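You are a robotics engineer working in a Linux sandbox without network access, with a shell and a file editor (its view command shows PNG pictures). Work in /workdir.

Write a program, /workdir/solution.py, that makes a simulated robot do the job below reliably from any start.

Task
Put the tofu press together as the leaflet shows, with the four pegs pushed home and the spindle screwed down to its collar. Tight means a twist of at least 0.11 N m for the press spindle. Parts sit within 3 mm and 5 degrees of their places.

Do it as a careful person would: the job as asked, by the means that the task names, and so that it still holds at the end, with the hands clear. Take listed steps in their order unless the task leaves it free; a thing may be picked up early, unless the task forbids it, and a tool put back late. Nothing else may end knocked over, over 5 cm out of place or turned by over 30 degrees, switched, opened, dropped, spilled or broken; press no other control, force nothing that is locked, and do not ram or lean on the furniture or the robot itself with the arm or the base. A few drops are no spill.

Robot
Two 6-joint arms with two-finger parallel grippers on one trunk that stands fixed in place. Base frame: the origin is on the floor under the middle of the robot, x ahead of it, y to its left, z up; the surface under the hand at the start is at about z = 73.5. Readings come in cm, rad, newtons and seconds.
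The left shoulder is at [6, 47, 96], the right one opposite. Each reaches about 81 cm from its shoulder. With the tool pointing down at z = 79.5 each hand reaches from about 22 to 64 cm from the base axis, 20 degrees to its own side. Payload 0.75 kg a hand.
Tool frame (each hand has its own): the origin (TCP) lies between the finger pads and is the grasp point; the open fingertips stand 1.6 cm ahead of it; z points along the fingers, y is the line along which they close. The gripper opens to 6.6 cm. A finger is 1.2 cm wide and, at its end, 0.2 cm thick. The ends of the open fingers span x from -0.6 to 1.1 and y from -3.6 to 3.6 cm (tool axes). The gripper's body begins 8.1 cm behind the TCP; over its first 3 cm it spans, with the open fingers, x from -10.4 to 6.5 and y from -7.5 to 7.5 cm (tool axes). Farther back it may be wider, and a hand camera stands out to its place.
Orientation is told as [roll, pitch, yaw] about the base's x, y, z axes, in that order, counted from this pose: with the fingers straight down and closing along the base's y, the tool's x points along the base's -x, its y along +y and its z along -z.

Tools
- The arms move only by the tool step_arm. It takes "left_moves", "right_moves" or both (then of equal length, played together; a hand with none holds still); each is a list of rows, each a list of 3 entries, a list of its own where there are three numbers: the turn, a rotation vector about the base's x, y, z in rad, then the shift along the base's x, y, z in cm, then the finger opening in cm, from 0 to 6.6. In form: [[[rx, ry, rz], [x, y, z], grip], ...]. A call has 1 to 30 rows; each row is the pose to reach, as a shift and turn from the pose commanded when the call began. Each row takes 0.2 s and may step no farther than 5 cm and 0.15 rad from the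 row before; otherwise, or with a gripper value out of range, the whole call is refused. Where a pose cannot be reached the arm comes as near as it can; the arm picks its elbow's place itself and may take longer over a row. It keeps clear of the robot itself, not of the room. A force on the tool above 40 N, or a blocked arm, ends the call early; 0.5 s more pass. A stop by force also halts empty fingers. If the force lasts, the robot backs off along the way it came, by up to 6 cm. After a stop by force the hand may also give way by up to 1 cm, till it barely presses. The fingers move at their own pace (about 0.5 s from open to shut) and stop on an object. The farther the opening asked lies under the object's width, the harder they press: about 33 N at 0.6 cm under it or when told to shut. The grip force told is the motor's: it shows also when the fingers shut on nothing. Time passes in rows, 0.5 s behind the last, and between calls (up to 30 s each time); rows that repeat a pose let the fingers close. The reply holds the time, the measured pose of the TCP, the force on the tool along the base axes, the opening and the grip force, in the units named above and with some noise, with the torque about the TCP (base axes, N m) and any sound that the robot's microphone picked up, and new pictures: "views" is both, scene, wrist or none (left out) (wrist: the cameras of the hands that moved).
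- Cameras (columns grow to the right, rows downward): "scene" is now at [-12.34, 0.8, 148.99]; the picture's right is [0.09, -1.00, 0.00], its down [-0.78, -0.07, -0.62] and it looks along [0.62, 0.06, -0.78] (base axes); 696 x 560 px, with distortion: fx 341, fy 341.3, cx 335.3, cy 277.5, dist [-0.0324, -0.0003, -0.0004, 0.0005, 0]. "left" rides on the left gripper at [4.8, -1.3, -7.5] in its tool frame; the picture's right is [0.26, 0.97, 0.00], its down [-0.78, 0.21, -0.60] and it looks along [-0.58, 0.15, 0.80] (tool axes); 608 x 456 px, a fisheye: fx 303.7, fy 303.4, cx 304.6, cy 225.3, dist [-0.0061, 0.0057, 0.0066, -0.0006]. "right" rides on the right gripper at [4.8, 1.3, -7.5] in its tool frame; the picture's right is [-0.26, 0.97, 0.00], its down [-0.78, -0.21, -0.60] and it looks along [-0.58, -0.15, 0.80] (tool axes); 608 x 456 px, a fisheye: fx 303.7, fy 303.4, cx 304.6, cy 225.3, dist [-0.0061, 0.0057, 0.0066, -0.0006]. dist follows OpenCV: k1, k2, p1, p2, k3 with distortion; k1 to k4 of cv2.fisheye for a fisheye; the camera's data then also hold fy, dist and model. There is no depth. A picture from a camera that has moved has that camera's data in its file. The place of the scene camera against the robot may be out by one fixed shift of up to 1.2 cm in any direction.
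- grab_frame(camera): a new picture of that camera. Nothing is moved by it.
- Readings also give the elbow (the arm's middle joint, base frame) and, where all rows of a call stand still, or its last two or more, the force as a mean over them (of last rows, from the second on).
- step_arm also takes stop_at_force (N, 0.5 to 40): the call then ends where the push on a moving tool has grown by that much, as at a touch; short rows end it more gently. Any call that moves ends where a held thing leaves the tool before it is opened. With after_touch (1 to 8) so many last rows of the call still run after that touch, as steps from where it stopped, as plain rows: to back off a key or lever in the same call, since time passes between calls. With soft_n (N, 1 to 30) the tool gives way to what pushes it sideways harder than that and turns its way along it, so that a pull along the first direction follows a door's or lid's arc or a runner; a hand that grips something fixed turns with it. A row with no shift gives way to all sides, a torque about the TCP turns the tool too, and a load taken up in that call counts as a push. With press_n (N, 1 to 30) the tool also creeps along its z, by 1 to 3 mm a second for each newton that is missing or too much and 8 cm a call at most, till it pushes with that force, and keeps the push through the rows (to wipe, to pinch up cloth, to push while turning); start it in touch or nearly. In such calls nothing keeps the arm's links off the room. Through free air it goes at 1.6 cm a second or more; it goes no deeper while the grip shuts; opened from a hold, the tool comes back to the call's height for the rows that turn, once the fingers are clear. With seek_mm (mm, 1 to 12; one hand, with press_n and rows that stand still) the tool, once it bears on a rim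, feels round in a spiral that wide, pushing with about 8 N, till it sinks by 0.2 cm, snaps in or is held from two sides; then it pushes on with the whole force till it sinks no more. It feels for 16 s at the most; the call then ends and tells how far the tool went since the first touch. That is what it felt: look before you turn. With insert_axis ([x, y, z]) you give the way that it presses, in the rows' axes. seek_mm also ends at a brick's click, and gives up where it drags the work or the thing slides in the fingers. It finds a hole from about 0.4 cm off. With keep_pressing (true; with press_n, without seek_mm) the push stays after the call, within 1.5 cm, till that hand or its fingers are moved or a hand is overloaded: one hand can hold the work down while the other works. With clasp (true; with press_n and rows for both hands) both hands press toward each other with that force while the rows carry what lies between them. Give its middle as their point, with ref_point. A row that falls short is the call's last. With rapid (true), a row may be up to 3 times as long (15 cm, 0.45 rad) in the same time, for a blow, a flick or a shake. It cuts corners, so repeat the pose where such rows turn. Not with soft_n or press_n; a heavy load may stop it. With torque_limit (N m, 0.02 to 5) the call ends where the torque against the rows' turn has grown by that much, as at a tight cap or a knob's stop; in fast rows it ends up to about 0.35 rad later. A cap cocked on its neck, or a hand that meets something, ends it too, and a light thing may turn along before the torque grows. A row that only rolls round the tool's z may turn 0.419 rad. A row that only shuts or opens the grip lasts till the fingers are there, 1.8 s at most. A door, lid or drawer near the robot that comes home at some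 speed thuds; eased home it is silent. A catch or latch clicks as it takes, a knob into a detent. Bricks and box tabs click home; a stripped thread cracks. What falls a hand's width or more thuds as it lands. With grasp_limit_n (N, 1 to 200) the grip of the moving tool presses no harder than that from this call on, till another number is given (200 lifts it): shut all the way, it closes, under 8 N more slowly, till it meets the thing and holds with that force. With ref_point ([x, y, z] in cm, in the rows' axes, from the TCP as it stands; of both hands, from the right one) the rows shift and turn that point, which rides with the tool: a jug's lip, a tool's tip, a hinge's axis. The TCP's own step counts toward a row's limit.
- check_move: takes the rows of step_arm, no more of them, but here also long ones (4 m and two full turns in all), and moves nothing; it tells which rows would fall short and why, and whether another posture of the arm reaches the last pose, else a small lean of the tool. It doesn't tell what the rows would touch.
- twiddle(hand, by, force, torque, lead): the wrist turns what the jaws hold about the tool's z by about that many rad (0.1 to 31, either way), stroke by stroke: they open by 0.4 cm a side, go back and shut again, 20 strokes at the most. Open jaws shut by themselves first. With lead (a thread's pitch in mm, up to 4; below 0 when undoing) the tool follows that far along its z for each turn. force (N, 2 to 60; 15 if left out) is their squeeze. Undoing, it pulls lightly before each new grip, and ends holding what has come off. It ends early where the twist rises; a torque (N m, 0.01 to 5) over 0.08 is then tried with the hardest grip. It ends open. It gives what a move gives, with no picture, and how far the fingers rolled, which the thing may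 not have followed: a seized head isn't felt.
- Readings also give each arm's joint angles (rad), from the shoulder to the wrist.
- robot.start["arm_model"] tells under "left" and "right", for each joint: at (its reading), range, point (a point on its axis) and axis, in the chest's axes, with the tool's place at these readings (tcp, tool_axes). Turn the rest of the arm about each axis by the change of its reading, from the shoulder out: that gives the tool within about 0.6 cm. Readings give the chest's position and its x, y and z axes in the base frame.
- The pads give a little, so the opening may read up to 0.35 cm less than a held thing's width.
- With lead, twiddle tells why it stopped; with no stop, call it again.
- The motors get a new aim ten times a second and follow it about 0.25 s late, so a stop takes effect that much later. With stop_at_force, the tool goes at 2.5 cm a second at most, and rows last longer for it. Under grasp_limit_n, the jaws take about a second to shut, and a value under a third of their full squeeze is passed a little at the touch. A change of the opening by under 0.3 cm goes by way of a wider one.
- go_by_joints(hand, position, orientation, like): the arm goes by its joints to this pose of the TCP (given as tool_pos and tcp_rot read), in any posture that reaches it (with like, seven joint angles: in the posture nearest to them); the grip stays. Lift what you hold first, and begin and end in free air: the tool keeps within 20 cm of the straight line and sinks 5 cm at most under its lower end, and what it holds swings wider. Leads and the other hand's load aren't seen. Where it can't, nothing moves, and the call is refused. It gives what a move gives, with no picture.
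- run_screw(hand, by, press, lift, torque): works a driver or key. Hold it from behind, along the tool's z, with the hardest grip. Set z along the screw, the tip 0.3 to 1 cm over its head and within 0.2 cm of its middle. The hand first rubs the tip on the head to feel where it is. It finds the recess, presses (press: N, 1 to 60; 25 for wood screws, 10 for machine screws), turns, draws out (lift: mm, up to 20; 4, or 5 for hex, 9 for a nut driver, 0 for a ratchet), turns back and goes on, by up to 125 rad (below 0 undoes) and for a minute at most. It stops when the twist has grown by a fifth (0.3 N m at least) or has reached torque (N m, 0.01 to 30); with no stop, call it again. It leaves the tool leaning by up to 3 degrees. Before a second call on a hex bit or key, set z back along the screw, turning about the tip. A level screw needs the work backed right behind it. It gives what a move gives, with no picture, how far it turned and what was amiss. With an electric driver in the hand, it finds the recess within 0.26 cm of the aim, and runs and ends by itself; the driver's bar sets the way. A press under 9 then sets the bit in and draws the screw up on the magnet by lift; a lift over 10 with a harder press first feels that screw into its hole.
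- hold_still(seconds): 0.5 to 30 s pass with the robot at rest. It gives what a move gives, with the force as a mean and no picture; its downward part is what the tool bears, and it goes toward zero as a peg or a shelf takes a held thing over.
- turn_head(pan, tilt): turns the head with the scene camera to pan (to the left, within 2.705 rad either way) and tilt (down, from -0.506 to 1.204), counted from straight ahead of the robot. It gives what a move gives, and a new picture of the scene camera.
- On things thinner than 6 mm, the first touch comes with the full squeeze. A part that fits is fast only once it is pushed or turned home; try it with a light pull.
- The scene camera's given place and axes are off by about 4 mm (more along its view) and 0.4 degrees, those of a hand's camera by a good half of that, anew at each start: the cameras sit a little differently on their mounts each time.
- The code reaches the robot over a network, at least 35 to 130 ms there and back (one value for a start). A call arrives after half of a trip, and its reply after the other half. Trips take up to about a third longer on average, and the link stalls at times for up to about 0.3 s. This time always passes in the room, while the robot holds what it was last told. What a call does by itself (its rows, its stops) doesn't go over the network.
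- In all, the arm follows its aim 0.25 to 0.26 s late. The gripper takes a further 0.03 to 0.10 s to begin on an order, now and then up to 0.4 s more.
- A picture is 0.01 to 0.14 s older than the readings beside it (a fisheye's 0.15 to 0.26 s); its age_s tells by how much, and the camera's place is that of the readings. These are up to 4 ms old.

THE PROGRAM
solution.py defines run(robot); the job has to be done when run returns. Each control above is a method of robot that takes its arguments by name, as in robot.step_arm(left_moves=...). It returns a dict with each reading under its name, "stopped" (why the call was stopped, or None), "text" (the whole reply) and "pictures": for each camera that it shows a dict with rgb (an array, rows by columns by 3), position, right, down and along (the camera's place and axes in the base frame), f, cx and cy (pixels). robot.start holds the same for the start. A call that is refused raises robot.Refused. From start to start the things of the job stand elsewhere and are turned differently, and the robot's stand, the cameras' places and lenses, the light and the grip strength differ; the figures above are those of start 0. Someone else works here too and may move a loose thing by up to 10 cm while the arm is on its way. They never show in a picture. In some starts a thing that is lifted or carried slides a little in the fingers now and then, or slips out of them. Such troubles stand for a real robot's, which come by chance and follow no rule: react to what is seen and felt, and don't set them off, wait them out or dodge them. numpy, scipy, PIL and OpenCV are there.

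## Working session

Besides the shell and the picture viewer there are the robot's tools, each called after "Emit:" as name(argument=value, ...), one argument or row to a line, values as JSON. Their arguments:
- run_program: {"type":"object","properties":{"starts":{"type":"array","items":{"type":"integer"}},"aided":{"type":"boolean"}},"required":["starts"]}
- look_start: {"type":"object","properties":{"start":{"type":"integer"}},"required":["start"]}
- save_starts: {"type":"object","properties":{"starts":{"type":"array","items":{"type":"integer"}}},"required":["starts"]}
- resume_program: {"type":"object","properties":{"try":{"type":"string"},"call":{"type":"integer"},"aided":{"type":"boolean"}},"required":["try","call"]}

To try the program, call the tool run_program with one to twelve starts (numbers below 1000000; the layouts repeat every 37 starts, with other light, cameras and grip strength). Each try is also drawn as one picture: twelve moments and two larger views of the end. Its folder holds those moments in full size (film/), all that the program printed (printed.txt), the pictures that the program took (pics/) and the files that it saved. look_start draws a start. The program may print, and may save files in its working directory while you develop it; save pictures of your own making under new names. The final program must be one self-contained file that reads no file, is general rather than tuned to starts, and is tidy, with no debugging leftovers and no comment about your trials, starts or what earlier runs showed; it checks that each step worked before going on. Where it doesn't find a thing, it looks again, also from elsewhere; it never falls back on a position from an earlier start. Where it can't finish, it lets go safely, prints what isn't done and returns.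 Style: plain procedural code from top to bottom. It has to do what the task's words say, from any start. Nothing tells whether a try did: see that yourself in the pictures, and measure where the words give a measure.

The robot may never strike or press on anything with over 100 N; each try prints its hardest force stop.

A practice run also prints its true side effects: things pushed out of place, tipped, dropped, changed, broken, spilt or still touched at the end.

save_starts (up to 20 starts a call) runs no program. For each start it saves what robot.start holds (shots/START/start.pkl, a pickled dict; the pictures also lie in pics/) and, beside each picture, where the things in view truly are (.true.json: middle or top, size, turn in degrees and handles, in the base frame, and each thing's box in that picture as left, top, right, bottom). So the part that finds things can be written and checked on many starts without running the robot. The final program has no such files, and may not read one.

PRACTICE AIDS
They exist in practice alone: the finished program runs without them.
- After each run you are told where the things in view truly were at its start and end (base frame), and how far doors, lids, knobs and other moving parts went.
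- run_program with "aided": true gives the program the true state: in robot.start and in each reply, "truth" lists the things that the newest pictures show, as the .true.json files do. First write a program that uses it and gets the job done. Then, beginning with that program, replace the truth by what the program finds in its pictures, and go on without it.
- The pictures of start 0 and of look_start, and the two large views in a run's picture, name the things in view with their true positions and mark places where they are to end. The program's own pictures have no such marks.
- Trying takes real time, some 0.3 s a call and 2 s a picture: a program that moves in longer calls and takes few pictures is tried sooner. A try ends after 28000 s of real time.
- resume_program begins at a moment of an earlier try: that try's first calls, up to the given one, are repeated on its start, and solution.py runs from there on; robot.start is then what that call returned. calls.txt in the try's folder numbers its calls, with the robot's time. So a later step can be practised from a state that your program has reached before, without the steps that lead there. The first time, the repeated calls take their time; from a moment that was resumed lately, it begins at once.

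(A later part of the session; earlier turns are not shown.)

```bash
cd /workdir; cat src/50_plan.py
```

```text
# ---------------------------------------------------------------- clearance and routes

FAR = 3.0
STANDOFF = 5.0
WIDE = 6.6
JOINT_PACE = np.array([1.5, 1.5, 1.3, 1.0, 1.0, 1.0])


def body_distance(name, points):
    """Signed distance from points, in a body's axes, to the body."""
    body, least = model(name), np.full(points.shape[:-1], 1e3)
    for into_solid, half, is_round in zip(inv(body["frames"]), body["half"], body["round"]):
        local = np.abs(at(into_solid, points))
        if is_round:
            local[..., X], local[..., Y] = norm(local[..., :2]), 0
        beyond = local - half
        least = np.minimum(least, norm(np.maximum(beyond, 0)) + np.minimum(beyond.max(-1), 0))
    return least


def balls_gap(centres, radii, others, other_radii):
    """Per ball, the gap to the nearest of the other balls."""
    squared = norm(centres)[..., None] ** 2 + norm(others) ** 2 - 2 * centres @ others.T
    return (np.sqrt(np.abs(squared)) - other_radii).min(-1) - radii


def clearance(hand, q, opening, skip=None, other=None, load=None):
    """The least gap, up to FAR, between an arm at many postures and the bodies.

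    One body may be skipped, the other arm may be taken in at given postures, and a load (a
    part's pose in the tool's axes) makes the skipped part ride along.
    """
    centres, radii = arm_balls(hand, q, opening)
    if load is not None:
        points = at(tool_pose(hand, q) @ load, model(skip)["points"][::4])
        centres, radii = np.concatenate([centres, points], -2), np.r_[radii, np.zeros(points.shape[-2])]
    radii = np.broadcast_to(radii, centres.shape[:-1])
    gap = np.minimum(FAR, np.maximum(centres[..., X] - 17, centres[..., Z] - 84) - radii)
    for name in bodies():
        if name != skip:
            local, edge = at(inv(pose_of(name)), centres), model(name)["points"]
            near = (norm(local - np.clip(local, edge.min(0), edge.max(0))) < radii + FAR) | (name == "mat")
            gap[near] = np.minimum(gap[near], body_distance(name, local[near]) - radii[near])
    for other_q in [] if other is None else other:
        others, other_radii = arm_balls(OTHER[hand], other_q, ARMS[OTHER[hand]]["width"])
        near = norm(centres - np.clip(centres, others.min(0), others.max(0))) < radii + FAR + 4
        gap[near] = np.minimum(gap[near], balls_gap(centres[near], radii[near], others, other_radii))
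    return gap.min(-1)


def room(hand, q, opening, other=None):
    """The clearance of a hand and what it holds, with the other arm where it stands."""
    name = held_by(hand)
    other = [posture(OTHER[hand])] if other is None else other
    return clearance(hand, q, opening, name, other, LOCAL[name] if name else None)


def route(hand, goal, opening):
    """Postures through which an arm gets clear of everything to a goal; None if none are found."""
    ends = np.array([posture(hand), goal])
    end_gaps = room(hand, ends, opening)

    def is_clear(q):
        away = 8 * norm((q[:, None] - ends) * JOINT_PACE)
        return room(hand, q, opening) > np.minimum(1.8, (np.minimum(end_gaps, 1.2) - 0.45 + away / 4).min(1))

    raised = joints_for(hand, shift(grid([0], [0], (4, 8, 14)))[:, None] @ tool_pose(hand, ends)).reshape(-1, 6)
    between = ends[0] + RANDOM.uniform(-0.1, 1.1, (60, 1)) * (ends[1] - ends[0])
    between += RANDOM.normal([0, -0.2, 0, 0, 0, 0], [0.15, 0.2, 0.25, 0.15, 0.25, 0.15], between.shape)
    nodes = np.clip(np.vstack([raised, ends - [0, 0.25, 0, 0, 0, 0], between]), JOINT_LOW, JOINT_HIGH)
    nodes = np.vstack([ends, nodes[is_clear(nodes)]])
    lengths, checked = norm((nodes[:, None] - nodes) * JOINT_PACE) + 0.1, set()
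    for _ in range(150):
        previous = dijkstra(lengths, indices=1, return_predecessors=True)[1]
        if previous[0] < 0:
            break
        path = [0]
        while path[-1] != 1:
            path.append(previous[path[-1]])
        for a, b in zip(path, path[1:]):
            if (a, b) not in checked and not is_clear(np.linspace(nodes[a], nodes[b], int(20 * lengths[a, b]))).all():
                lengths[a, b] = lengths[b, a] = np.inf
                break
            checked.add((a, b))
        else:
            return nodes[path]
    return None


# ---------------------------------------------------------------- grasps

# Per kind: the point between the pads, the axis along which they close, the width, and a penalty.
GRIPS = {
    "bed": [((SOCKET_X + x, 0, 4.7), Y, 3.68, 0) for x in (0, 1.6)],
    "upright": [((0, 0, z), axis, 2 if axis == Y else 3 if z < SHOULDER_Z else 1.8, abs(z - 9) / 10)
                for z in (4.5, 8.5, 11.5, 15) for axis in (X, Y)],
    "slat": [((0, y, z), X, 4.6, y / 5 + z - 1.2) for y in (0, 1.4, 2.7) for z in (1.25, 1.5)],
    "long side": [((x, 0, 4.8), Y, 1.1, x / 8) for x in (0, 1.5, 3, 4.6)] + [((2, 0.7, 3), Z, 6, 3)],
    "short side": [((x, 0, 4.8), Y, 1.1, x / 8) for x in (0, 2.3, 4.6)] + [((2, 0.7, 3), Z, 6, 3)],
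    "lid": [((x, 0, 4.1), Y, 2.8, x / 5) for x in (0, 1.9)] + [((0, 0, 4.2), X, 6, 1.5)]
           + [((4.9, 0, 0.55), Z, 1.1, 2), ((0, 3.4, 0.55), Z, 1.1, 2)],
    "beam": [((x, 0, 1.35), Y, 3.6, x * x / 30) for x in (0, 2.5, 5, 8)] + [((3, 0.6, 1.1), Z, 2.2, 2)],
    "block": [((0, 0, z), Y, 3.6, abs(z - 2.5)) for z in (1.8, 2.5, 3.0)],
    "peg": [((0, 0, z), Y, 1.6, z - 5.8) for z in (5.8, 6.15)] + [((0, 0, z), Y, 0.8, 0.5) for z in (1.2, 3.4)],
    "spindle": [((0, 0, 7.6), Y, KNOB_WIDTH, 0), ((0, 0, 5.3), Y, 2.62, 1), ((0, 0, 1.8), Y, 1.5, 0.7)],
}


def grasps_of(name):
    """Tool poses in a part's axes, per symmetry and grasp, with each grasp's width and penalty."""
    rows = []
    for point, axis, width, penalty in GRIPS[PARTS[name]]:
        closing = shift(point) @ (turn(Z, -PI / 2), EYE, turn(X, PI / 2))[axis]
        tools = (closing @ turn(Y, np.arange(36) * PI / 18)[:, None] @ turns(2) @ inv(shift(PAD))).reshape(-1, 4, 4)
        centres, radii = hand_balls("left", width + 0.1)
        free = (body_distance(name, at(tools, centres)) > radii).all(1)
        rows += [(tool, width, penalty) for tool in tools[free]]
    tools, widths, penalties = (np.array(column) for column in zip(*rows))
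    return symmetries(name)[:, None] @ tools, widths, penalties


GRASPS = {kind: grasps_of(name) for name, kind in PARTS.items() if kind in GRIPS}


def strain(q):
    """A penalty for postures near a stretched elbow, a straight wrist or a joint limit."""
    near = np.maximum(0, JOINT_LOW + 0.35 - q) ** 2 + np.maximum(0, q - JOINT_HIGH + 0.2) ** 2
    return 25 * near.sum(-1) + 0.05 * (np.abs(q[..., 3]) + np.abs(q[..., 5]))


def holding_costs(hand, name, poses, tools, widths, slack=0, standoff=STANDOFF):
    """The cost of holding a part by each grasp through the poses, gripping or letting go at the first.

    With slack, a grasp that the hand already has may come a little nearer to things and to the joints' limits.
    """
    backs = [poses[0] @ tools @ shift((0, 0, -distance)) for distance in (standoff / 2, standoff)]
    reach = np.array([pose @ tools for pose in poses] + backs)
    q, costs = joints_for(hand, reach), np.full(tools.shape[:-2], np.inf)
    able = (leeway(q).min(0) > 0.04 - 0.06 * slack) & (np.ptp(q, axis=0).max(-1) < 2.6) & (reach[0, ..., Z, Z] < 0.4)
    if able.any():
        q, openings = q[:, able], np.broadcast_to(widths + 0.6, able.shape)[able]
        gaps = np.full(able.sum(), FAR)
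        for some in q:
            free = gaps > 0.04
            gaps[free] = np.minimum(gaps[free], clearance(hand, some[free], openings[free], name) + 0.2 * slack)
        costs[able] = np.where(gaps > 0.04, strain(q).max(0) + 0.25 / (np.abs(gaps) + 0.1), np.inf)
    return costs


def picking_costs(hand, name, tools, widths):
    return holding_costs(hand, name, [pose_of(name), shift(4 * UP) @ pose_of(name)], tools, widths)


def placing_costs(hand, name, job, tools, widths, slack=0):
    """The cost of placing a part by each grasp; from the mould's parts the fingers can also leave upward."""
    poses = [goal_of(job) @ shift((0, 0, job[height])) for height in ("floor", "hover")]
    costs = holding_costs(hand, name, poses, tools, widths, slack)
    if job["kind"] in ("slat", "long side", "short side", "lid"):
        costs = np.minimum(costs, 1 + holding_costs(hand, name, poses, tools, widths, slack, standoff=0))
    return costs


def jaw_opening(hand, name, tool, width):
    """The widest opening with which a hand can come to a grasp or leave it."""
    q = joints_for(hand, tool @ shift(grid([0], [0], (0, -1.5, -3, -STANDOFF))))
    openings = np.minimum(WIDE, width + np.array([3, 2.2, 1.6, 1.1, 0.7]))
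    gaps = np.array([clearance(hand, q, opening, name, [posture(OTHER[hand])]) for opening in openings])
    return openings[np.argmax((gaps > np.minimum(0.5, gaps[-1] - 0.1)).all(1))]


MEETINGS = (shift(grid((36, 44), (-10, 0, 10), (92, 100, 108)))[:, None]
            @ from_step(np.c_[np.zeros((150, 3)), Rotation.random(150, random_state=0).as_rotvec()])).reshape(-1, 4, 4)


def plan_handover(name, giver, given, given_width, taken, taken_width):
    """The cost and the part's pose for passing it from one grasp to another."""
    taker, backs = OTHER[giver], shift(grid([0], [0], (0, -2.5, -STANDOFF)))
    (centres, radii), (others, other_radii) = hand_balls(giver, given_width + 0.9), hand_balls(taker, taken_width + 0.9)
    gap = min(balls_gap(at(given @ backs, centres), radii, at(taken, others), other_radii).min(),
              balls_gap(at(taken @ backs, others), other_radii, at(given, centres), radii).min())
    if gap > 0.25:
        giving = joints_for(giver, MEETINGS @ given)
        poses, giving = MEETINGS[leeway(giving) > 0.25], giving[leeway(giving) > 0.25]
        taking = joints_for(taker, poses @ taken)
        costs = strain(giving) + strain(taking) + poses[:, Z, 3] / 30 - 3 + np.abs(poses[:, Y, 3]) / 100
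        for k in np.argsort(costs + 99 * (leeway(taking) < 0.25))[:25]:
            one, two = joints_for(giver, poses[k] @ given @ backs), joints_for(taker, poses[k] @ taken @ backs)
            if (leeway(np.vstack([one, two])).min() > 0.1
                    and clearance(giver, one, WIDE, name, load=inv(given)).min() > 2.5
                    and clearance(taker, two, WIDE, name).min() > 2.5):
                return costs[k] + 0.5 / gap, poses[k]
    return np.inf, None


def best_handover(name, giver, given, widths, costs, taking_costs):
    """The cheapest pair of a giver's and a taker's grasp: cost, both their indices, and the part's pose."""
    tools, taken_widths, _ = GRASPS[PARTS[name]]
    facing = np.einsum("ai,sgi->asg", given[:, :3, Z], tools[..., :3, Z])
    apart = norm(given[:, None, None, :3, 3] - tools[..., :3, 3])
    rough = costs[:, None, None] + taking_costs + 99 * (facing > 0.05 * apart + 0.1)
    rough = rough + 0.5 * facing + 2 / (apart + 0.3) + RANDOM.uniform(0, 1, rough.shape)
    best, tried = (np.inf, None, None, None), 0
    for a, s, g in zip(*np.unravel_index(np.argsort(rough, axis=None)[:600], rough.shape)):
        if rough[a, s, g] > 90 or tried > 12:
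            break
        cost, pose = plan_handover(name, giver, given[a], widths[a], tools[s, g], taken_widths[g])
        tried += cost < np.inf
        if cost + costs[a] + taking_costs[g] < best[0]:
            best = (cost + costs[a] + taking_costs[g], a, (s, g), pose)
    return best


def final_costs(hand, name, job):
    """Per grasp, the cost of placing a part with it."""
    tools, widths, penalties = GRASPS[PARTS[name]]
    return placing_costs(hand, name, job, tools, widths).min(0) + penalties


def plan_pick(job, names, variety):
    """The part to fetch for a job, the hand, its grasp and the grasp's width; variety lets other grasps win.

    The grasp suits the job, or suits passing the part to the other hand for it; None if none does.
    """
    tools, widths, penalties = GRASPS[job["kind"]]
    placing = {hand: final_costs(hand, names[0], job) for hand in HANDS}
    chance = penalties + RANDOM.uniform(0, variety, tools.shape[:2])
    picking = {(name, hand): picking_costs(hand, name, tools, widths) + chance for name in names for hand in HANDS}
    least, best = np.inf, None
    for (name, hand), costs in picking.items():
        total = costs + placing[hand]
        s, g = np.unravel_index(total.argmin(), total.shape)
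        if total[s, g] < least:
            least, best = total[s, g], (hand, name, tools[s, g], widths[g])
    for (name, hand), costs in sorted(picking.items(), key=lambda item: item[1].min()):
        if costs.min() + placing[OTHER[hand]].min() + 3 < least:
            order = np.argsort(costs + RANDOM.uniform(0, 1, costs.shape), axis=None)[:40]
            s, g = np.unravel_index(order, costs.shape)
            cost, a, _, _ = best_handover(name, hand, tools[s, g], widths[g], costs[s, g], placing[OTHER[hand]])
            if cost + 1.5 < least:
                least, best = cost + 1.5, (hand, name, tools[s[a], g[a]], widths[g[a]])
    return best


def easiest_pick(names, variety, hands=HANDS):
    """Any grasp on one of the parts, if need be a skewed one that turns the part as the jaws shut."""
    tools, widths, penalties = GRASPS[PARTS[names[0]]]
    least, best = np.inf, None
    for name in names:
        pads = inv(pose_of(name)) @ shift((pose_of(name) @ tools @ shift(PAD))[..., :3, 3])
        for skew in (0, 0.15, -0.15, 0.3, -0.3):
            skewed = pads @ turn(Z, skew) @ inv(pads) @ tools
            for hand in hands:
                costs = picking_costs(hand, name, skewed, widths + 4 * abs(skew)) + penalties + 10 * abs(skew)
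                s, g = np.unravel_index((costs + RANDOM.uniform(0, variety, costs.shape)).argmin(), costs.shape)
                if costs[s, g] < least:
                    least, best = costs[s, g], (hand, name, tools[s, g], widths[g], skewed[s, g])
    return best


POKE_OPENING, POKE_RUN = 0.4, 3.2


def plan_poke(name, job):
    """The hand, and its pose in a peg's axes, that has the nearly shut fingertips on the end of the peg's head."""
    heading, tilt, roll = grid(np.arange(16) * PI / 8, np.arange(0.1, 1.15, 0.2), np.arange(16) * PI / 8).T
    tools = turn(Z, heading) @ turn(Y, PI - tilt) @ turn(Z, roll)
    foremost = at(tools, grid((-0.5, 0.5), np.multiply(BOTH, 0.25 + POKE_OPENING / 2), [0]))[..., Z].min(1)
    tools = shift(np.outer(PEG_LENGTH - foremost, UP)) @ tools @ inv(shift(FINGERTIP))
    poses = goal_of(job) @ shift(grid([0], [0], (-0.2, misfit(name, job)[0] + POKE_RUN)))
    costs = np.array([holding_costs(hand, name, poses, tools, 1.0, standoff=0) + tilt ** 2 for hand in HANDS])
    k, g = np.unravel_index((costs + RANDOM.uniform(0, 0.3, costs.shape)).argmin(), costs.shape)
    if costs[k, g] == np.inf:
        raise RuntimeError("no fingertip can get at the peg")
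    return HANDS[k], tools[g]


def is_grippable(name):
    return min(picking_costs(hand, name, *GRASPS[PARTS[name]][:2]).min() for hand in HANDS) < 2.5


def is_placeable(name, job):
    return min(final_costs(hand, name, job).min() for hand in HANDS) < np.inf


def without(name, test):
    """A test's outcome if a part were not there."""
    parent = PARENT.pop(name)
    outcome = test()
    PARENT[name] = parent
    return outcome


# ---------------------------------------------------------------- making room

WORK_SPOT = shift((48, 3, 0)) @ turn(Z, -PI / 2)


def bed_frame():
    """The bed's pose, with its y pointing away from the robot."""
    bed = pose_of("bed")
    return bed @ turn(Z, PI * (bed[X, Y] < 0))


def bed_excess():
    """How far the bed stands outside the region in which the arms reach all of its seats."""
    bed = bed_frame()
    far_side = min(norm((at(bed, np.array([[-17 * SIDE[hand], LONG_Y, 0]]))[0] - shoulder(hand))[:2]) for hand in HANDS)
    return max(far_side - 55.8, abs(bed[X, 3] - 48) - 5.5, abs(bed[Y, 3]) - 14, 20 * (abs(bed[X, X]) - 0.3))


def floor_gaps(name, poses):
    """Per pose, the gap between a part's footprint and the other loose things; -1 off the free mat."""
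    mat, body = pose_of("mat"), model(name)
    feet = at(inv(mat) @ poses, np.vstack([body["points"][::6], body["cloud"][::4]])) * [1, 1, 0] + UP
    gaps = [body_distance(other, at(inv(pose_of(other)) @ mat, feet)).min(-1)
            for other in bodies() if other != name and PARENT[other] == "mat"]
    return np.where(np.abs(body_distance("mat", feet) - 1).max(-1) < 0.5, np.min(gaps, 0), -1)


def presses_on(name):
    """Tool poses, in a part's axes, that have the fingertips just over the middle of its top."""
    points = at(pose_of(name), model(name)["points"])
    top = np.r_[(points.min(0) + points.max(0))[:2] / 2, points[:, Z].max() + 0.3]
    heading, tilt, roll = grid(np.arange(36) * PI / 18, np.arange(0, 1.1, 0.15), (0, PI)).T
    tips = shift(top + np.outer(0.85 * np.sin(tilt), UP)) @ turn(Z, heading) @ turn(Y, PI - tilt) @ turn(Z, roll)
    return inv(pose_of(name)) @ tips @ inv(shift(FINGERTIP))


def plan_slide(name, suits):
    """The shortest free slide over the mat after which a test holds: hand, grasp, width and the part's steps.

    The bed is gripped by a socket; any other part is dragged under the fingertips.
    """
    start, resting = pose_of(name), LOCAL[name]
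    tools, width = (GRASPS["bed"][0].reshape(-1, 4, 4), GRASPS["bed"][1][0]) if name == "bed" else (presses_on(name), 0)
    centre = inv(start) @ shift(at(start, model(name)["cloud"]).mean(0))
    offsets = (0, 1, -1, 2, -2, 3.5, -3.5, 5, -5, 7, -7, 10, -10, 14, -14)
    moves = grid(offsets, offsets, [0], [0], [0], (0, 0.1, -0.1, 0.2, -0.2, 0.45, -0.45, 0.7, -0.7))
    moves = moves[floor_gaps(name, start @ centre @ from_step(moves) @ inv(centre)) > 0.4]
    for move in sorted(moves, key=lambda move: norm(move * [1, 1, 0, 0, 0, 15]))[1:500]:
        steps = centre @ from_step(np.outer(np.linspace(0, 1, 16), move)) @ inv(centre)
        if floor_gaps(name, start @ steps[4::3]).min() > 0.3:
            LOCAL[name] = resting @ steps[-1]
            good, LOCAL[name] = suits(), resting
            if good:
                costs = np.array([holding_costs(hand, name, start @ steps[::5], tools, width) for hand in HANDS])
                k, g = np.unravel_index(costs.argmin(), costs.shape)
                if costs[k, g] < np.inf:
                    return HANDS[k], tools[g], width, steps
    return None


def onward_costs(name, job, poses):
    """Per resting pose, how hard it is to pick a part up there again, at best in a grasp that suits its job."""
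    (tools, _, penalties), costs = GRASPS[PARTS[name]], np.full(len(poses), 9.0)
    for hand in HANDS:
        placing = np.minimum(final_costs(hand, name, job), 4 + penalties)
        some = np.argsort(placing + RANDOM.uniform(0, 0.5, len(placing)))[:16]
        reach = poses[:, None, None] @ tools[::-(-len(tools) // 6), some]
        q = joints_for(hand, reach)
        unable = (leeway(q) < 0.05) | (reach[..., Z, Z] > -0.45)
        costs = np.minimum(costs, (strain(q) + placing[some] + 9 * unable).min((1, 2)))
    return costs


def plan_rest(job, hand, name, grasp, width):
    """The cost and the pose, on a free part of the mat elsewhere, for setting a part down from a grasp."""
    spots = pose_of("mat") @ shift(grid(np.arange(-24, 13, 2), np.arange(-42, 43, 2), [0]))
    spots = spots[norm((spots - pose_of(name))[:, :2, 3]) > 8]
    for bed in () if "lower right peg" in FITTED else (WORK_SPOT, bed_frame()):
        spots = spots[np.abs((inv(bed) @ spots)[:, X, 3]) > 20]
    for rest in resting_poses(name, True):
        poses = spots @ turns(12)[:, None] @ rest
        poses = poses[leeway(joints_for(hand, poses @ grasp)) > 0.05]
        gaps = np.concatenate([floor_gaps(name, some) for some in np.array_split(poses, 8)])
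        poses, gaps = poses[gaps > 0.6], gaps[gaps > 0.6]
        costs = 3 / np.minimum(gaps, 5) + onward_costs(name, job, poses)
        for some in np.array_split(np.argsort(costs), 8):
            total = costs[some] + holding_costs(hand, name, [EYE, shift(4 * UP)], poses[some] @ grasp, width)
            if np.isfinite(total).any():
                return total.min(), poses[some[total.argmin()]]
    return np.inf, None


# ---------------------------------------------------------------- viewpoints

def plan_view(hand, groups, distances, tilts, other=None, across=None):
    """A posture from which a hand's camera shows most of each group of points; None if there is none.

    The other arm may go through the given postures; a view square to the given lines is preferred.
    """
    centre = np.mean([group.mean(0) for group in groups], 0)
    heading, tilt, roll, distance = grid(np.arange(24) * PI / 12, tilts, np.arange(12) * PI / 6, distances).T
    views = (shift(centre) @ turn(Z, heading) @ turn(Y, PI - tilt) @ turn(Z, roll)
             @ shift(np.outer(distance, (0, 0, -1))) @ turn(X, -0.33))
    mount, now = LOCAL[hand + " camera"], posture(hand)
    q = joints_for(hand, views @ inv(mount))
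    q = np.vstack([now, RANDOM.permutation(q[leeway(q) > 0.08])[:300]])
    q = q[room(hand, q, WIDE, other) > 2][:70]
    points, parts = np.vstack(groups), np.cumsum([len(group) for group in groups])[:-1]
    solids, other_now, scores = solids_in(EYE, bodies()), posture(OTHER[hand]), []
    for candidate, view in zip(q, tool_pose(hand, q) @ mount):
        local = at(inv(view), points)
        rays, balls = unit(local), arms_before(hand, view, {hand: candidate, OTHER[hand]: other_now})
        depth = np.minimum(cast(dict(solids, frames=inv(view) @ solids["frames"]), rays)[0], arm_depth(balls, rays))
        shown = (depth > norm(local) - 0.1) & (np.abs(rays[:, :2]) < (0.8, 0.64)).all(1) & (rays[:, Z] > 0.55)
        shown = shown * np.minimum(1, min(distances) / norm(local)) ** 2
        score = np.prod([some.mean() + 0.02 for some in np.split(shown, parts)]) ** (1 / len(groups))
        for line in [] if across is None else across:
            score *= 0.3 + norm(np.cross(unit(centre - view[:3, 3]), unit(line)))
        scores.append(np.log(score) - 0.05 * norm(candidate - now) - 0.15 * (candidate != now).any())
    return q[np.argmax(scores)] if scores else None
```

```bash
cd /workdir; cat src/60_motion.py src/65_look.py
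```

```text
# ---------------------------------------------------------------- moving

# A joint stands off its command by a sag, plus a band of friction against the way it last moved.
# Sag and drag are per unit of the weight's turning load on the joint.
SAG = np.array([0, -7.5, -7.7, -30, -21, 0]) / 1000
BAND = np.array([4.6, 4.0, 4.0, 3.4, 3.4, 6.0]) / 1000
DRAG = np.array([0, 3.4, 3.9, 0, 0, 0]) / 1000
STRIDE = 1.1


def lead(hand, q, way=0):
    """How far the command has to lie beyond a posture that the joints come to in given ways."""
    frames = arm_frames(hand, q)
    masses = np.array([frames[2][:3, 3], frames[4][:3, 3], (frames[6] @ shift((-1, 0, -11)))[:3, 3]])
    borne = [(0.5, 0.5, 1)] * 2 + [(0, 0.5, 1)] * 4
    load = np.array([np.cross(weights @ (masses - frame[:3, 3]), frame[:3, axis])[Z] / 30
                     for frame, axis, weights in zip(frames, JOINT_AXES, borne)])
    return SAG * load + (BAND + DRAG * np.abs(load)) * way


def begin_arms():
    for hand, arm in ARMS.items():
        arm.update(command=arm["read"] + lead(hand, arm["read"]), grip=WIDE)


def take_readings(reply):
    """Bring the estimate up to a reply's readings, and notice a part that has left a hand."""
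    for hand, arm in ARMS.items():
        read = read_joints(reply, hand)
        wander(hand, 1.5 * norm((read - arm["read"]) * JOINT_PACE))
        arm.update(read=read, width=reply[hand + "_grip_width"])
    for hand, arm in ARMS.items():
        name = held_by(hand)
        if name and arm["width"] < max(0.2, arm["holding"] - 1.6):
            del PARENT[name]
            raise RuntimeError(f"the {PARTS[name]} has slipped out of the {hand} hand")


def rows_for(hand, commands):
    """The rows of one call through joint commands."""
    start, poses = tool_pose(hand, ARMS[hand]["command"]), tool_pose(hand, commands)
    turned = Rotation.from_matrix(poses[:, :3, :3] @ start[:3, :3].T).as_rotvec()
    return [[a, b, float(ARMS[hand]["grip"])] for a, b in zip(turned.tolist(), (poses - start)[:, :3, 3].tolist())]


def row_count(hand, start, end, stride, swing):
    """How many rows a straight move of the joints takes at a stride in cm and a swing in rad."""
    poses = tool_pose(hand, np.linspace(start, end, 9))
    steps = to_step(inv(poses[:-1]) @ poses[1:])
    return int(8 * max(norm(steps[:, :3]).max() / stride, norm(steps[:, 3:]).max() / swing)) + 1


def send(robot, hand, commands, **options):
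    """One call that takes a hand through joint commands; tells why it was stopped, if it was."""
    reply = robot.step_arm(**{hand + "_moves": rows_for(hand, commands)}, **options)
    read = read_joints(reply, hand)
    cut_short = reply["stopped"] or "out of reach" in reply["text"]
    ARMS[hand]["command"] = read + lead(hand, read) if cut_short else commands[-1]
    if reply["stopped"]:
        ARMS[OTHER[hand]]["command"] = read_joints(reply, OTHER[hand])
    take_readings(reply)
    return reply["stopped"]


def follow(robot, hand, path, learning=0.8, **options):
    """Move an arm through postures, a row each, leading every joint by its sag and its friction.

    In free air a share of what it misses by goes to correct where its command is taken to be.
    A move that may touch learns nothing, and tells whether it was stopped.
    """
    arm = ARMS[hand]
    last, way, aims = arm["read"], np.zeros(6), []
    for wanted in np.array(path) - posture(hand) + arm["read"]:
        moves = np.abs(wanted - last) > 0.0012
        way, last = np.where(moves, np.sign(wanted - last), way), np.where(moves, wanted, last)
        aims.append(np.clip(wanted + lead(hand, wanted, way), JOINT_LOW - 0.12, JOINT_STOPS))
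    while aims:
        commands = [arm["command"]]
        while aims and len(commands) <= 30:
            count = row_count(hand, commands[-1], aims[0], 4.7, 0.14)
            commands.append(aims.pop(0) if count == 1 else commands[-1] + (aims[0] - commands[-1]) / count)
        stopped = send(robot, hand, np.array(commands[1:]), **options)
        if stopped and learning:
            raise RuntimeError(f"the {hand} arm was stopped: {stopped}")
        if stopped:
            return True
    missed = arm["command"] - arm["read"] - lead(hand, arm["read"], way)
    arm["command"] = arm["command"] - learning * np.abs(way) * np.clip(missed, -0.04, 0.04)
    return False


def glide(robot, hand, tool, stride=1.2, learning=0.5):
    """Move the tool straight to a pose."""
    start = pose_of(hand)
    step = to_step(inv(start) @ tool)
    count = int(max(norm(step[:3]), 10 * norm(step[3:])) / stride) + 1
    path = joints_for(hand, start @ from_step(np.outer(np.arange(1, count + 1) / count, step)))
    if leeway(path).min() < -0.1:
        raise RuntimeError(f"the {hand} arm cannot reach")
    return follow(robot, hand, path, learning)


def run_up(hand, tool, heading, pivot):
    """Postures two strides and one stride before a pose, at it, and one stride on along a heading.

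    The tool tips a little about the pivot on the way, so that the elbow keeps sliding.
    """
    wrist = tool[:3, 3] - WRIST_TO_TCP * tool[:3, Z]
    outward = unit(wrist - shoulder(hand))
    lever, stretch = np.cross(wrist - pivot, outward), heading @ outward
    tipping = lever / (lever @ lever + 60) * (0 if stretch > 0.3 else min(0, -0.3 - 0.5 * stretch))
    strides = from_step(np.outer((-1, 0, 1), np.r_[STRIDE * heading, tipping]))
    before, there, beyond = joints_for(hand, shift(pivot) @ strides @ shift(-pivot) @ tool)
    if leeway(there) < -0.1:
        raise RuntimeError(f"the {hand} arm cannot reach")
    step = np.copysign(np.maximum(np.abs(there - before), 0.005), there - before)
    return np.array([there - 2 * step, there - step, there, beyond])


def settle(robot, hand, tool, heading, within, points=(PAD,), attempts=4):
    """Come to a pose, by the same run-up every time, until given points of the tool are read to be there."""
    wanted = at(tool, np.array(points))
    path = run_up(hand, tool, heading, wanted.mean(0))[[0, 0, 1, 2]]
    for attempt, learning in enumerate((0.7, 0.6, 0.4, 0.3)[:attempts]):
        follow(robot, hand, path, learning)
        if off_line(at(pose_of(hand), np.array(points)) - wanted, heading) < within * (1 + attempt / 6):
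            break


def off_line(errors, heading):
    """The largest of some errors, with their parts along a heading counting a third."""
    return norm(errors - np.outer(errors @ heading, heading) * 2 / 3).max()


def rest(robot, hand, rows=1):
    return send(robot, hand, np.tile(ARMS[hand]["command"], (rows, 1)))


def set_grip(robot, hand, opening):
    ARMS[hand]["grip"] = opening
    if rest(robot, hand, 2):
        rest(robot, hand, 2)


def get_clear(robot, hand, ways):
    """Draw a hand and its load straight away from what is near, along the freest of the given ways."""
    distances = np.arange(0, 12.1, 0.5)
    tools = shift(np.multiply.outer(distances, ways)) @ pose_of(hand)
    q = joints_for(hand, tools)
    gaps = np.minimum(2, room(hand, q, ARMS[hand]["width"]))
    merit = gaps + np.cumsum(np.minimum(gaps - gaps[0].clip(max=0), 0) - 9 * (leeway(q) < -0.07), 0)
    k, way = np.unravel_index(np.argmax(merit - 0.03 * distances[:, None]), merit.shape)
    if k:
        glide(robot, hand, tools[k, way], learning=0)


def parking(hand):
    return np.array([-0.25 * SIDE[hand], -0.5, 1.7, 0, 1.7, 0])


def travel(robot, hand, goal, opening=WIDE):
    """Take an arm to a posture by a clear route, sending the other away if it is in the way."""
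    arm, other = ARMS[hand], OTHER[hand]
    if norm(goal - posture(hand)) < 0.01 and (held_by(hand) or arm["grip"] == opening):
        return
    size = arm["width"] if held_by(hand) else max(opening, arm["width"])
    crowded = not held_by(other) and room(hand, goal, size) < min(1.5, room(hand, goal, size, []))
    nodes = None if crowded else route(hand, goal, size)
    if nodes is None and not held_by(other) and norm(goal - parking(hand)) > 0:
        travel(robot, other, parking(other))
    for _ in range(2):
        nodes = route(hand, goal, size) if nodes is None else nodes
    if nodes is None:
        raise RuntimeError(f"the {hand} arm finds no clear way")
    path = [nodes[0]]
    for node in nodes[1:]:
        path += list(np.linspace(path[-1], node, row_count(hand, path[-1], node, 3.9, 0.125) + 1)[1:])
    if not held_by(hand):
        arm["grip"] = opening
    may_slip(hand, 1)
    follow(robot, hand, [0.65 * path[0] + 0.35 * path[1], *path[1:-1], 0.3 * path[-2] + 0.7 * path[-1], path[-1]])


# ---------------------------------------------------------------- looking

def is_seen(quality, name):
    return name in quality and quality[name][0] > 10 and quality[name][1] > 0.5


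def slipped_poses(name, widely):
    """Poses to which a held part may have sunk or swung between the pads."""
    pad = pose_of(PARENT[name]) @ shift(PAD)
    sinking = np.r_[unit(-pad[Z, :3] * [1, 0, 1]), 0, 0, 0]
    steps = [np.outer(np.arange(-0.8, 3, 0.4), sinking), np.outer((-0.2, -0.12, -0.06, 0.06, 0.12, 0.2), np.eye(6)[4])]
    if widely:
        steps += [np.outer(RANDOM.uniform(0, 2.5, 60), sinking) + RANDOM.normal(size=(60, 6)) * SLIP * [2, 1, 2, 1, 8, 1],
                  RANDOM.normal(size=(60, 6)) * SLIP * [7, 5, 7, 5, 8, 5]]
    return pad @ from_step(np.vstack(steps)) @ inv(pad) @ pose_of(name)


def regain(name, pictures):
    """Find a part again that may not be where it was thought to be; True if it is found."""
    pose, parent, slides = pose_of(name), PARENT[name], np.arange(-1.6, 1.7, 0.4)
    if parent in HANDS:
        may_slip(parent, 2)
        present = fit_from(pictures, name, [pose])
        return fit_from(pictures, name, [pose_of(name), *slipped_poses(name, present < 0.5)]) > 0.45
    spread, starts = RESTING, [pose]
    if name == "bed":
        spread, starts = RESTING * [1, 1, 0, 0, 0, 0.4], [pose, *pose @ shift(grid([0], slides, [0]))]
    elif parent == "bed":
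        spread, starts = 3 * JOLT, [pose, *pose @ shift(grid([0], [0], slides * 0.7))]
        starts += [pose_of("bed") @ SEATS[name]] if name in SEATS else []
    loosen(name, spread, shift(pose[:3, 3]))
    if fit_from(pictures, name, [*starts, *jiggle(np.tile(pose, (8, 1, 1)), spread)]) > 0.49:
        return True
    return parent == "mat" and find(name, pictures, True) and is_seen(fit(pictures, [name]), name)


def look(robot, cameras=HANDS, doubted=None):
    """Take pictures and correct the estimate by them; returns them and how well each body matched."""
    rest(robot, "left")
    pictures = [prepare(robot.grab_frame(camera=camera)["pictures"][camera], camera) for camera in cameras]
    for hand in HANDS:
        wander(hand, 0.03)
        may_slip(hand, 0.15)
    for name in bodies()[1:]:
        loosen(name, JOLT / 12 * (FLAT if name == "bed" else 1))
    before = remember()
    quality = fit(pictures, bodies())
    # The bed comes first, as it carries other parts along.
    for names in (bodies()[1:2], bodies()[2:]):
        changed = False
        for name in names:
            if quality[name][0] > 20 and (name == doubted or not is_seen(quality, name)):
                fitted = remember()
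                if name == "bed":
                    restore(before)
                if regain(name, pictures):
                    before[1][name], changed = LOCAL[name], True
                    before[2][SLOTS[name], SLOTS[name]] += np.diag(np.square(JOLT * (3 * FLAT if name == "bed" else 2)))
                else:
                    restore(fitted)
        if changed:
            restore(before)
            quality = fit(pictures, bodies())
    return [pin(picture) for picture in pictures], quality


def look_at(robot, hand, points, distance, across=None):
    """Bring a free hand's camera to where it looks down on some points."""
    q = plan_view(hand, [points], [distance, 1.2 * distance], (0.1, 0.35, 0.6, 0.85), [], across)
    if q is not None:
        travel(robot, hand, q)


def survey(robot, names, any_way=False):
    """Look the whole mat over, from above and with both hands, and find the named parts on it."""
    for hand in HANDS:
        travel(robot, hand, parking(hand))
    pictures = look(robot, ["scene"])[0]
    for hand, x, y in (("left", -10, 25), ("right", -12, -28), ("right", 8, -22), ("left", -4, 0)):
        patch = grid(np.linspace(-14, 14, 8), np.linspace(-18, 18, 10), [2]) + (x, y, 0)
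        look_at(robot, hand, at(pose_of("mat"), patch), 36)
        pictures += look(robot, [hand])[0]
    for name in names:
        PARENT.pop(name, None)
    for name in names:
        if not find_in_rack(name, pictures) and not find(name, pictures, any_way):
            find(name, pictures, True)
    fit(pictures, bodies())


def get_bearings(robot):
    """Find the mat and the large parts with the scene camera, and both hands by those."""
    for hand in HANDS:
        start = posture(hand)
        above = start - [0, 0.2, 0, 0, 0, 0]
        follow(robot, hand, [above, parking(hand)])
    for pan, tilt in ((0, 0.85), (0.15, 0.75), (-0.15, 0.95)):
        reply = robot.turn_head(pan=pan, tilt=tilt)
        take_readings(reply)
        for name in bodies():
            del PARENT[name]
        put("scene camera", None, stated_pose(reply["pictures"]["scene"]), [0.7] * 3 + [0.008] * 3)
        picture = prepare(reply["pictures"]["scene"], "scene")
        if find_mat(picture):
            for name in sorted(PARTS, reverse=True):
                find_in_rack(name, [picture])
            if find("bed", [picture]):
                break
    else:
        raise RuntimeError("the bed is not to be seen")
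    for name in ("beam", "lid"):
        find(name, [picture])
    fit([picture], bodies())
    for hand in HANDS:
        look_at(robot, hand, at(pose_of("bed"), model("bed")["points"][::4]) + (0, 8 * SIDE[hand], 0), 42)
        rest(robot, hand)
        find_hand(hand, prepare(robot.grab_frame(camera=hand)["pictures"][hand], hand))
```

```bash
cd /workdir; sed -n 1,330p src/70_task.py
```

```text
# ---------------------------------------------------------------- the leaflet

def job(label, kind, seat, depth, tips, guides=(), floor=0.0):
    """One part to fit.

    It goes in along its own -z toward its seat in the bed's axes, from the height at which its
    tips meet their holes (depth) to the one at which pushing ends (floor). Guides are the
    earlier jobs whose parts it goes into or onto, one for each tip. Tries counts how often it
    has had to be pushed again.
    """
    return dict(label=label, kind=kind, seat=seat, depth=depth, hover=depth + 2.6, floor=floor,
                tips=np.array(tips, float), guides=guides, tries=0)


def leaflet():
    ends, origin, level = (("left", -1), ("right", 1)), [(0, 0, 0)], turn(X, PI / 2)
    jobs = [job(f"{end} upright", "upright", shift((a * SOCKET_X, 0, PLATE)), 3.6, [(-1.5, 0, 0), (1.5, 0, 0)])
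            for end, a in ends]
    jobs += [job(f"lower {end} peg", "peg", shift((a * SOCKET_X, PEG_SHANK - 1.84, PLATE + LOWER_HOLE)) @ level,
                 PEG_SHANK, origin) for end, a in ends]
    jobs += [job(f"{end} slat", "slat", shift((a * SLAT_X, 0, PLATE)), 1.05, [(0, -2.2, 0), (0, 2.2, 0)])
             for end, a in ends]
    jobs += [job(f"{end} long side", "long side", shift((0, b * LONG_Y, PLATE)), 0.7, [(-4.5, 0, 0), (4.5, 0, 0)])
             for end, b in (("far", 1), ("near", -1))]
    jobs += [job(f"{end} short side", "short side", shift((a * SHORT_X, 0, PLATE)) @ turn(Z, PI / 2), 6.0,
                 [(-LONG_Y, 0, 1.5), (LONG_Y, 0, 1.5)], ("near long side", "far long side")) for end, a in ends]
    jobs += [job("lid", "lid", shift((0, 0, PLATE + 1.6)), 4.4, [(-5.8, 0, 0), (5.8, 0, 0)],
                 ("left short side", "right short side")),
             job("block", "block", shift((0, 0, PLATE + 5.8)), 1.0, origin, ("lid",)),
             job("beam", "beam", shift((0, 0, PLATE + SHOULDER_Z)), 4.6, [(-SOCKET_X, 0, 0), (SOCKET_X, 0, 0)],
                 ("left upright", "right upright"))]
    jobs += [job(f"upper {end} peg", "peg", shift((a * SOCKET_X, PEG_SHANK - 1.8, PLATE + UPPER_HOLE)) @ level,
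                 PEG_SHANK - 0.8, origin, (f"{end} upright",)) for end, a in ends]
    return jobs + [job("spindle", "spindle", shift((0, 0, PLATE + SHOULDER_Z + BEAM_TOP - COLLAR_Z)), COLLAR_Z,
                       origin, ("beam",), COLLAR_Z - THREAD_Z)]


JOBS = {entry["label"]: entry for entry in leaflet()}
# Once a part of the second kind is in, those of the first kind can no longer leave their places.
HELD_DOWN_BY = {"upright": "slat", "slat": "lid", "long side": "short side", "short side": "lid", "lid": "block",
                "block": "spindle", "beam": "spindle"}


def job_for(name):
    """The next job that takes a part of this kind."""
    return min((entry for entry in JOBS.values() if entry["kind"] == PARTS[name]), key=lambda entry: entry["label"] in FITTED)


def nearest_twin(name, pose):
    """Of the poses in which a part looks the same, the one nearest to how it is turned now."""
    twins = pose @ symmetries(name)
    return twins[np.argmax((twins[:, :3, :3] * pose_of(name)[:3, :3]).sum((1, 2)))]


def seat_of(job):
    return bed_frame() @ job["seat"]


def goal_of(job):
    """A job's seat, shifted and turned by as much as its guides stand off theirs."""
    seat, tips, moved = seat_of(job), job["tips"], []
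    if not job["guides"] or any(FITTED.get(label) not in PARENT for label in job["guides"]):
        return seat
    for tip, label in zip(tips, job["guides"]):
        name = FITTED[label]
        moved.append(at(inv(seat) @ pose_of(name) @ inv(nearest_twin(name, seat_of(JOBS[label]))) @ seat, tip[None])[0])
    span = moved[-1] - moved[0]
    return seat @ shift(np.mean(moved - tips, 0) * [1, 1, len(moved) == 1]) @ turn(Z, np.arctan2(span[Y], span[X]))


def misfit(name, job):
    """How high a part stands over its goal, how far its tips are off sideways, and how far it leans."""
    error = inv(nearest_twin(name, goal_of(job))) @ pose_of(name)
    off = at(error, job["tips"]) - job["tips"]
    return off[:, Z].mean(), norm(off[:, :2]).max(), np.arccos(min(1, error[Z, Z]))


def is_started(name, job):
    height, aside, lean = misfit(name, job)
    return -0.6 < height < job["depth"] - 0.3 and aside < 0.6 and lean < 0.25


def is_home(name, job, slack=0.0):
    """Whether a part is down in its place; the spindle only has to be down on its thread."""
    height, _, lean = misfit(name, job)
    allowed = {"spindle": 0.3, "peg": 0.13}.get(job["kind"], 0.18) + slack
    return is_started(name, job) and height < job["floor"] + allowed and (lean < 0.065 + slack / 4 or job["kind"] == "peg")


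# ---------------------------------------------------------------- handling parts

def grip(robot, hand, name, grasp, width):
    """Shut the fingers on a part and check that they have it."""
    opening = ARMS[hand]["grip"]
    set_grip(robot, hand, 0)
    loosen(name, [0.08, 0.3, 0.08, 0.1, 0.02, 0.1], pose_of(hand) @ shift(PAD))
    if not width - 0.6 < ARMS[hand]["width"] < width + 0.3:
        set_grip(robot, hand, opening)
        raise RuntimeError(f"the {hand} hand missed the {PARTS[name]}")
    ARMS[hand]["holding"] = width
    attach(name, hand)
    slid = to_step(LOCAL[name] @ grasp) * [1, 0, 1, 0, 1, 0]
    constrain(hand, name, grasp @ inv(from_step(slid)), [9, 0.04, 9, 0.015, 9, 0.015])


def reach_for(robot, hand, name, grasp, width):
    """Bring the open fingers round a part, making sure on the way that it is still there."""
    planned = pose_of(name) @ grasp
    cameras = HANDS if PARENT[name] in HANDS else [hand]

    def check():
        moved = to_step(inv(planned) @ pose_of(name) @ grasp)
        if norm(moved[:3]) > 1.5 or norm(moved[3:]) > 0.25:
            raise RuntimeError(f"the {PARTS[name]} has moved")

    travel(robot, hand, joints_for(hand, planned @ shift((0, 0, -STANDOFF))), jaw_opening(hand, name, planned, width))
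    if not is_seen(look(robot, cameras, held_by(OTHER[hand]))[1], name) and PARENT[name] == "mat" and name != "bed":
        del PARENT[name]
        raise RuntimeError(f"the {PARTS[name]} is no longer where it was")
    check()
    settle(robot, hand, pose_of(name) @ grasp @ shift((0, 0, -3.3)), planned[:3, Z], 0.2)
    glide(robot, hand, pose_of(name) @ grasp @ shift((0, 0, -1.1)))
    look(robot, cameras)
    check()
    glide(robot, hand, pose_of(name) @ grasp, 0.6, 0.4)
    if norm((pose_of(hand) - pose_of(name) @ grasp)[:3, 3]) > 0.18:
        glide(robot, hand, pose_of(name) @ grasp, learning=0)


def take(robot, hand, name, grasp, width, skewed=None):
    reach_for(robot, hand, name, grasp if skewed is None else skewed, width)
    grip(robot, hand, name, grasp, width)


def back_off(robot, hand, name):
    """Open the fingers round a part and draw the hand away."""
    back = -pose_of(hand)[:3, Z]
    set_grip(robot, hand, jaw_opening(hand, name, pose_of(hand), ARMS[hand]["holding"]))
    get_clear(robot, hand, [back, unit(back + UP), UP])


def let_go(robot, name, support):
    """Leave a part to a support, and look at how it stands."""
    hand = PARENT[name]
    attach(name, support)
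    back_off(robot, hand, name)
    loosen(name, 1.5 * JOLT)
    shaken(hand)
    look(robot, doubted=name)


def shaken(hand):
    """Allow for what a hand's push may have done to its load, to the bed, and to the parts within their play."""
    may_slip(hand, 1)
    loosen("bed", JOLT * FLAT)
    for name in bodies():
        if PARENT[name] == "bed":
            loosen(name, JOLT * [1, 1, 0.3, 0.5, 0.5, 0.5] * (1 if LOCAL[name][Z, 3] > 3 else 0.3))
            if name in SEATS:
                free = 9 * (PARTS[name] in ("peg", "spindle"))
                constrain(name, "bed", SEATS[name], [0.3, 0.3, 0.2 + free, 0.08, 0.08, 0.08 + free])


def put_down(robot, name):
    """Set a held part down on a free spot of the mat."""
    hand = PARENT[name]
    get_clear(robot, hand, [UP])
    pose = plan_rest(job_for(name), hand, name, inv(LOCAL[name]), ARMS[hand]["holding"])[1]
    if pose is None:
        raise RuntimeError(f"there is no room to set the {PARTS[name]} down")
    travel(robot, hand, joints_for(hand, shift(4 * UP) @ pose @ inv(LOCAL[name])))
    look(robot, [hand], name)
    settle(robot, hand, shift(UP) @ pose @ inv(LOCAL[name]), -UP, 0.25)
    glide(robot, hand, shift(-0.3 * UP) @ pose @ inv(LOCAL[name]), 0.4, 0)
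    let_go(robot, name, "mat")


def hand_over(robot, name, job, variety):
    """Pass a part to the other hand in a grasp that suits the job; failing that, in any grasp, or set it down."""
    giver, (tools, widths, penalties) = PARENT[name], GRASPS[PARTS[name]]
    suiting = final_costs(OTHER[giver], name, job)
    costs = np.minimum(suiting, penalties + 20) if variety % 2 else suiting
    _, _, taken, pose = best_handover(name, giver, inv(LOCAL[name])[None], [ARMS[giver]["holding"]], np.zeros(1), costs)
    if pose is None:
        put_down(robot, name)
    else:
        travel(robot, giver, joints_for(giver, pose @ inv(LOCAL[name])))
        take(robot, OTHER[giver], name, tools[taken], widths[taken[1]])
        back_off(robot, giver, name)
    if pose is None or suiting[taken[1]] == np.inf:
        raise RuntimeError("the grasp does not suit yet")


def slide(robot, name, hand, grasp, width, steps):
    """Slide a part over the mat: gripped or, with no width, under the fingertips."""
    reach_for(robot, hand, name, grasp, width)
    if width:
        set_grip(robot, hand, 0)
    poses = pose_of(name) @ steps[[0, *range(len(steps))]]
    follow(robot, hand, joints_for(hand, shift(-UP * (width == 0)) @ poses @ grasp), 0)
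    put(name, "mat", poses[-1], RESTING)
    ARMS[hand]["holding"] = width
    back_off(robot, hand, name)
    survey(robot, [])


def make_way(robot, names, suits, variety):
    """Set aside the neighbour that keeps a test from holding for one of some parts, or slide that part to where it holds.

    If neither helps, the nearest neighbour goes.
    """
    nearer = np.vstack([at(pose_of(name), model(name)["points"]) for name in names]) - (1, 0, 0)
    gaps = {other: body_distance(other, at(inv(pose_of(other)), nearer)).min()
            for other in bodies()[2:] if other not in names and PARENT[other] == "mat"}
    near = [other for other in sorted(gaps, key=gaps.get) if gaps[other] < 12 and PARTS[other] not in RACK_SLOTS]
    if any(set_aside(robot, other, variety) for other in near if without(other, lambda: any(map(suits, names)))):
        return
    for name in names:
        plan = plan_slide(name, lambda: suits(name)) if name == "bed" or is_flat(name) else None
        if plan:
            return slide(robot, name, *plan)
    if not any(set_aside(robot, other, variety) for other in near):
        raise RuntimeError(f"the {PARTS[names[0]]} is out of reach")


def set_aside(robot, name, variety):
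    """Move a part to a free spot within reach; False if that cannot be done."""
    picks = [pick for pick in (easiest_pick([name], variety, [hand]) for hand in HANDS) if pick]
    costs = [plan_rest(job_for(name), *pick[:4])[0] for pick in picks]
    if min(costs, default=np.inf) == np.inf:
        return False
    take(robot, *picks[np.argmin(costs)])
    put_down(robot, name)
    return True


def is_flat(name):
    return np.ptp(at(pose_of(name), model(name)["points"])[:, Z]) < 3.2


def draw_bed_near(robot, job, variety):
    """Take a step toward having the bed within reach of both arms; True once it is."""
    if bed_excess() < (5 if "far long side" in FITTED else 1):
        return True
    plan = plan_slide("bed", lambda: bed_excess() < -1 and pose_of("bed")[X, 3] < WORK_SPOT[X, 3] + 2)
    if plan:
        slide(robot, "bed", *plan)
    else:
        make_way(robot, ["bed"], lambda name: bed_excess() < -0.5, variety)
    return False


def fetch_early(robot, job, variety):
    """Bring a part nearer that the growing press would shut off from both hands; True if there is none."""
    state, spare, shut_off = remember(), list(PARTS), []
    for later in JOBS.values():
        name = next(name for name in spare if PARTS[name] == later["kind"])
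        spare.remove(name)
        if name in PARENT and not is_grippable(name):
            shut_off.append(name)
        put(name, "bed", seat_of(later), JOLT)
    restore(state)
    return not any(is_grippable(name) and set_aside(robot, name, variety) for name in shut_off)


# ---------------------------------------------------------------- fitting parts

def tool_at(name, job, height, aside=(0, 0)):
    """The tool's pose that holds a part at a height over its goal."""
    return nearest_twin(name, goal_of(job)) @ shift((*aside, height)) @ inv(LOCAL[name])


def watch(robot, name, job, anew):
    """Bring the free hand's camera to where it sees a part meet its place; anew, from another side."""
    hand = PARENT[name]
    tips, mouth = at(pose_of(name), job["tips"]), at(goal_of(job), job["tips"] + (0, 0, job["depth"]))
    own = at(pose_of(name), model(name)["points"])
    press = np.vstack([at(pose_of(other), model(other)["points"]) for other in ["bed", *FITTED.values()]])
    groups = [points[np.argsort(norm(points - spot))[:count]] for points, spots, count in
              ((own, tips, 50), (press, mouth, 80)) for spot in spots]
    seated = tool_at(name, job, 0)
    sweep = joints_for(hand, np.array([pose_of(hand), seated, seated @ shift((0, 0, -STANDOFF))]))
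    lines = [mouth.mean(0) - pose_of(each + " camera")[:3, 3] for each in (HANDS if anew else [hand])]
    q = plan_view(OTHER[hand], groups, (16, 20, 25, 32), (0.4, 0.65, 0.9, 1.15), sweep, lines)
    travel(robot, OTHER[hand], parking(OTHER[hand]) if q is None else q)


def line_up(robot, name, job, aside):
    """Hold a part half a stride over the mouth of its place, as exactly as the cameras can tell."""
    hand, heading, height = PARENT[name], -goal_of(job)[:3, Z], job["depth"] + STRIDE / 2
    settle(robot, hand, tool_at(name, job, height + 0.5, aside), heading, 0, at(LOCAL[name], job["tips"]), 1)
    for attempt in range(3):
        tool, tips = tool_at(name, job, height, aside), at(LOCAL[name], job["tips"])
        if off_line(at(tool, tips) - at(pose_of(hand), tips), heading) < 0.08 * attempt:
            break
        settle(robot, hand, tool, heading, 0.06, tips)
        look(robot)


def approach(name, job, aside):
    """The postures of the run-up that ends half a stride inside the mouth of a part's place."""
    tool = tool_at(name, job, job["depth"] + STRIDE / 2, aside)
    return run_up(PARENT[name], tool, -goal_of(job)[:3, Z], at(tool @ LOCAL[name], job["tips"]).mean(0))


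def look_after_push(robot, name):
    shaken(PARENT[name])
    look(robot, doubted="bed" if PARTS[name] == "peg" else None)


def rub(robot, name, job):
    """Move a part round in a small spiral while it bears lightly on what stops it."""
    hand, height, share = PARENT[name], misfit(name, job)[0] - 0.45, np.linspace(0, 1, 20)[1:, None]
    spiral = 0.3 * np.minimum(share / 0.75, (1 - share) / 0.25) ** 0.7 * np.c_[np.cos(17 * share), np.sin(17 * share)]
    follow(robot, hand, joints_for(hand, np.array([tool_at(name, job, height, aside) for aside in spiral])), 0)


def start_in(robot, name, job):
    """Bring a part through the mouth of its place; where it lands on the rim, try again a little aside."""
    hand, twin = PARENT[name], nearest_twin(name, goal_of(job))
    aside = -0.06 * twin[Z, :2]  # a level push rises a little as it sets off
    line_up(robot, name, job, aside)
    follow(robot, hand, approach(name, job, aside)[-1:], 0)
    for _ in range(5):
        error = (at(inv(nearest_twin(name, goal_of(job))) @ pose_of(name), job["tips"]) - job["tips"]).mean(0)
        if error[Z] < job["depth"] - 0.2:
            break
        aside = np.clip(0.5 * aside - 0.3 * error[:2] + RANDOM.normal(0, 0.04, 2), -0.2, 0.2)
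        far, near, there, beyond = approach(name, job, aside)
        follow(robot, hand, [there, near, far, far, near, *np.linspace(there, beyond, 4)], 0)
```

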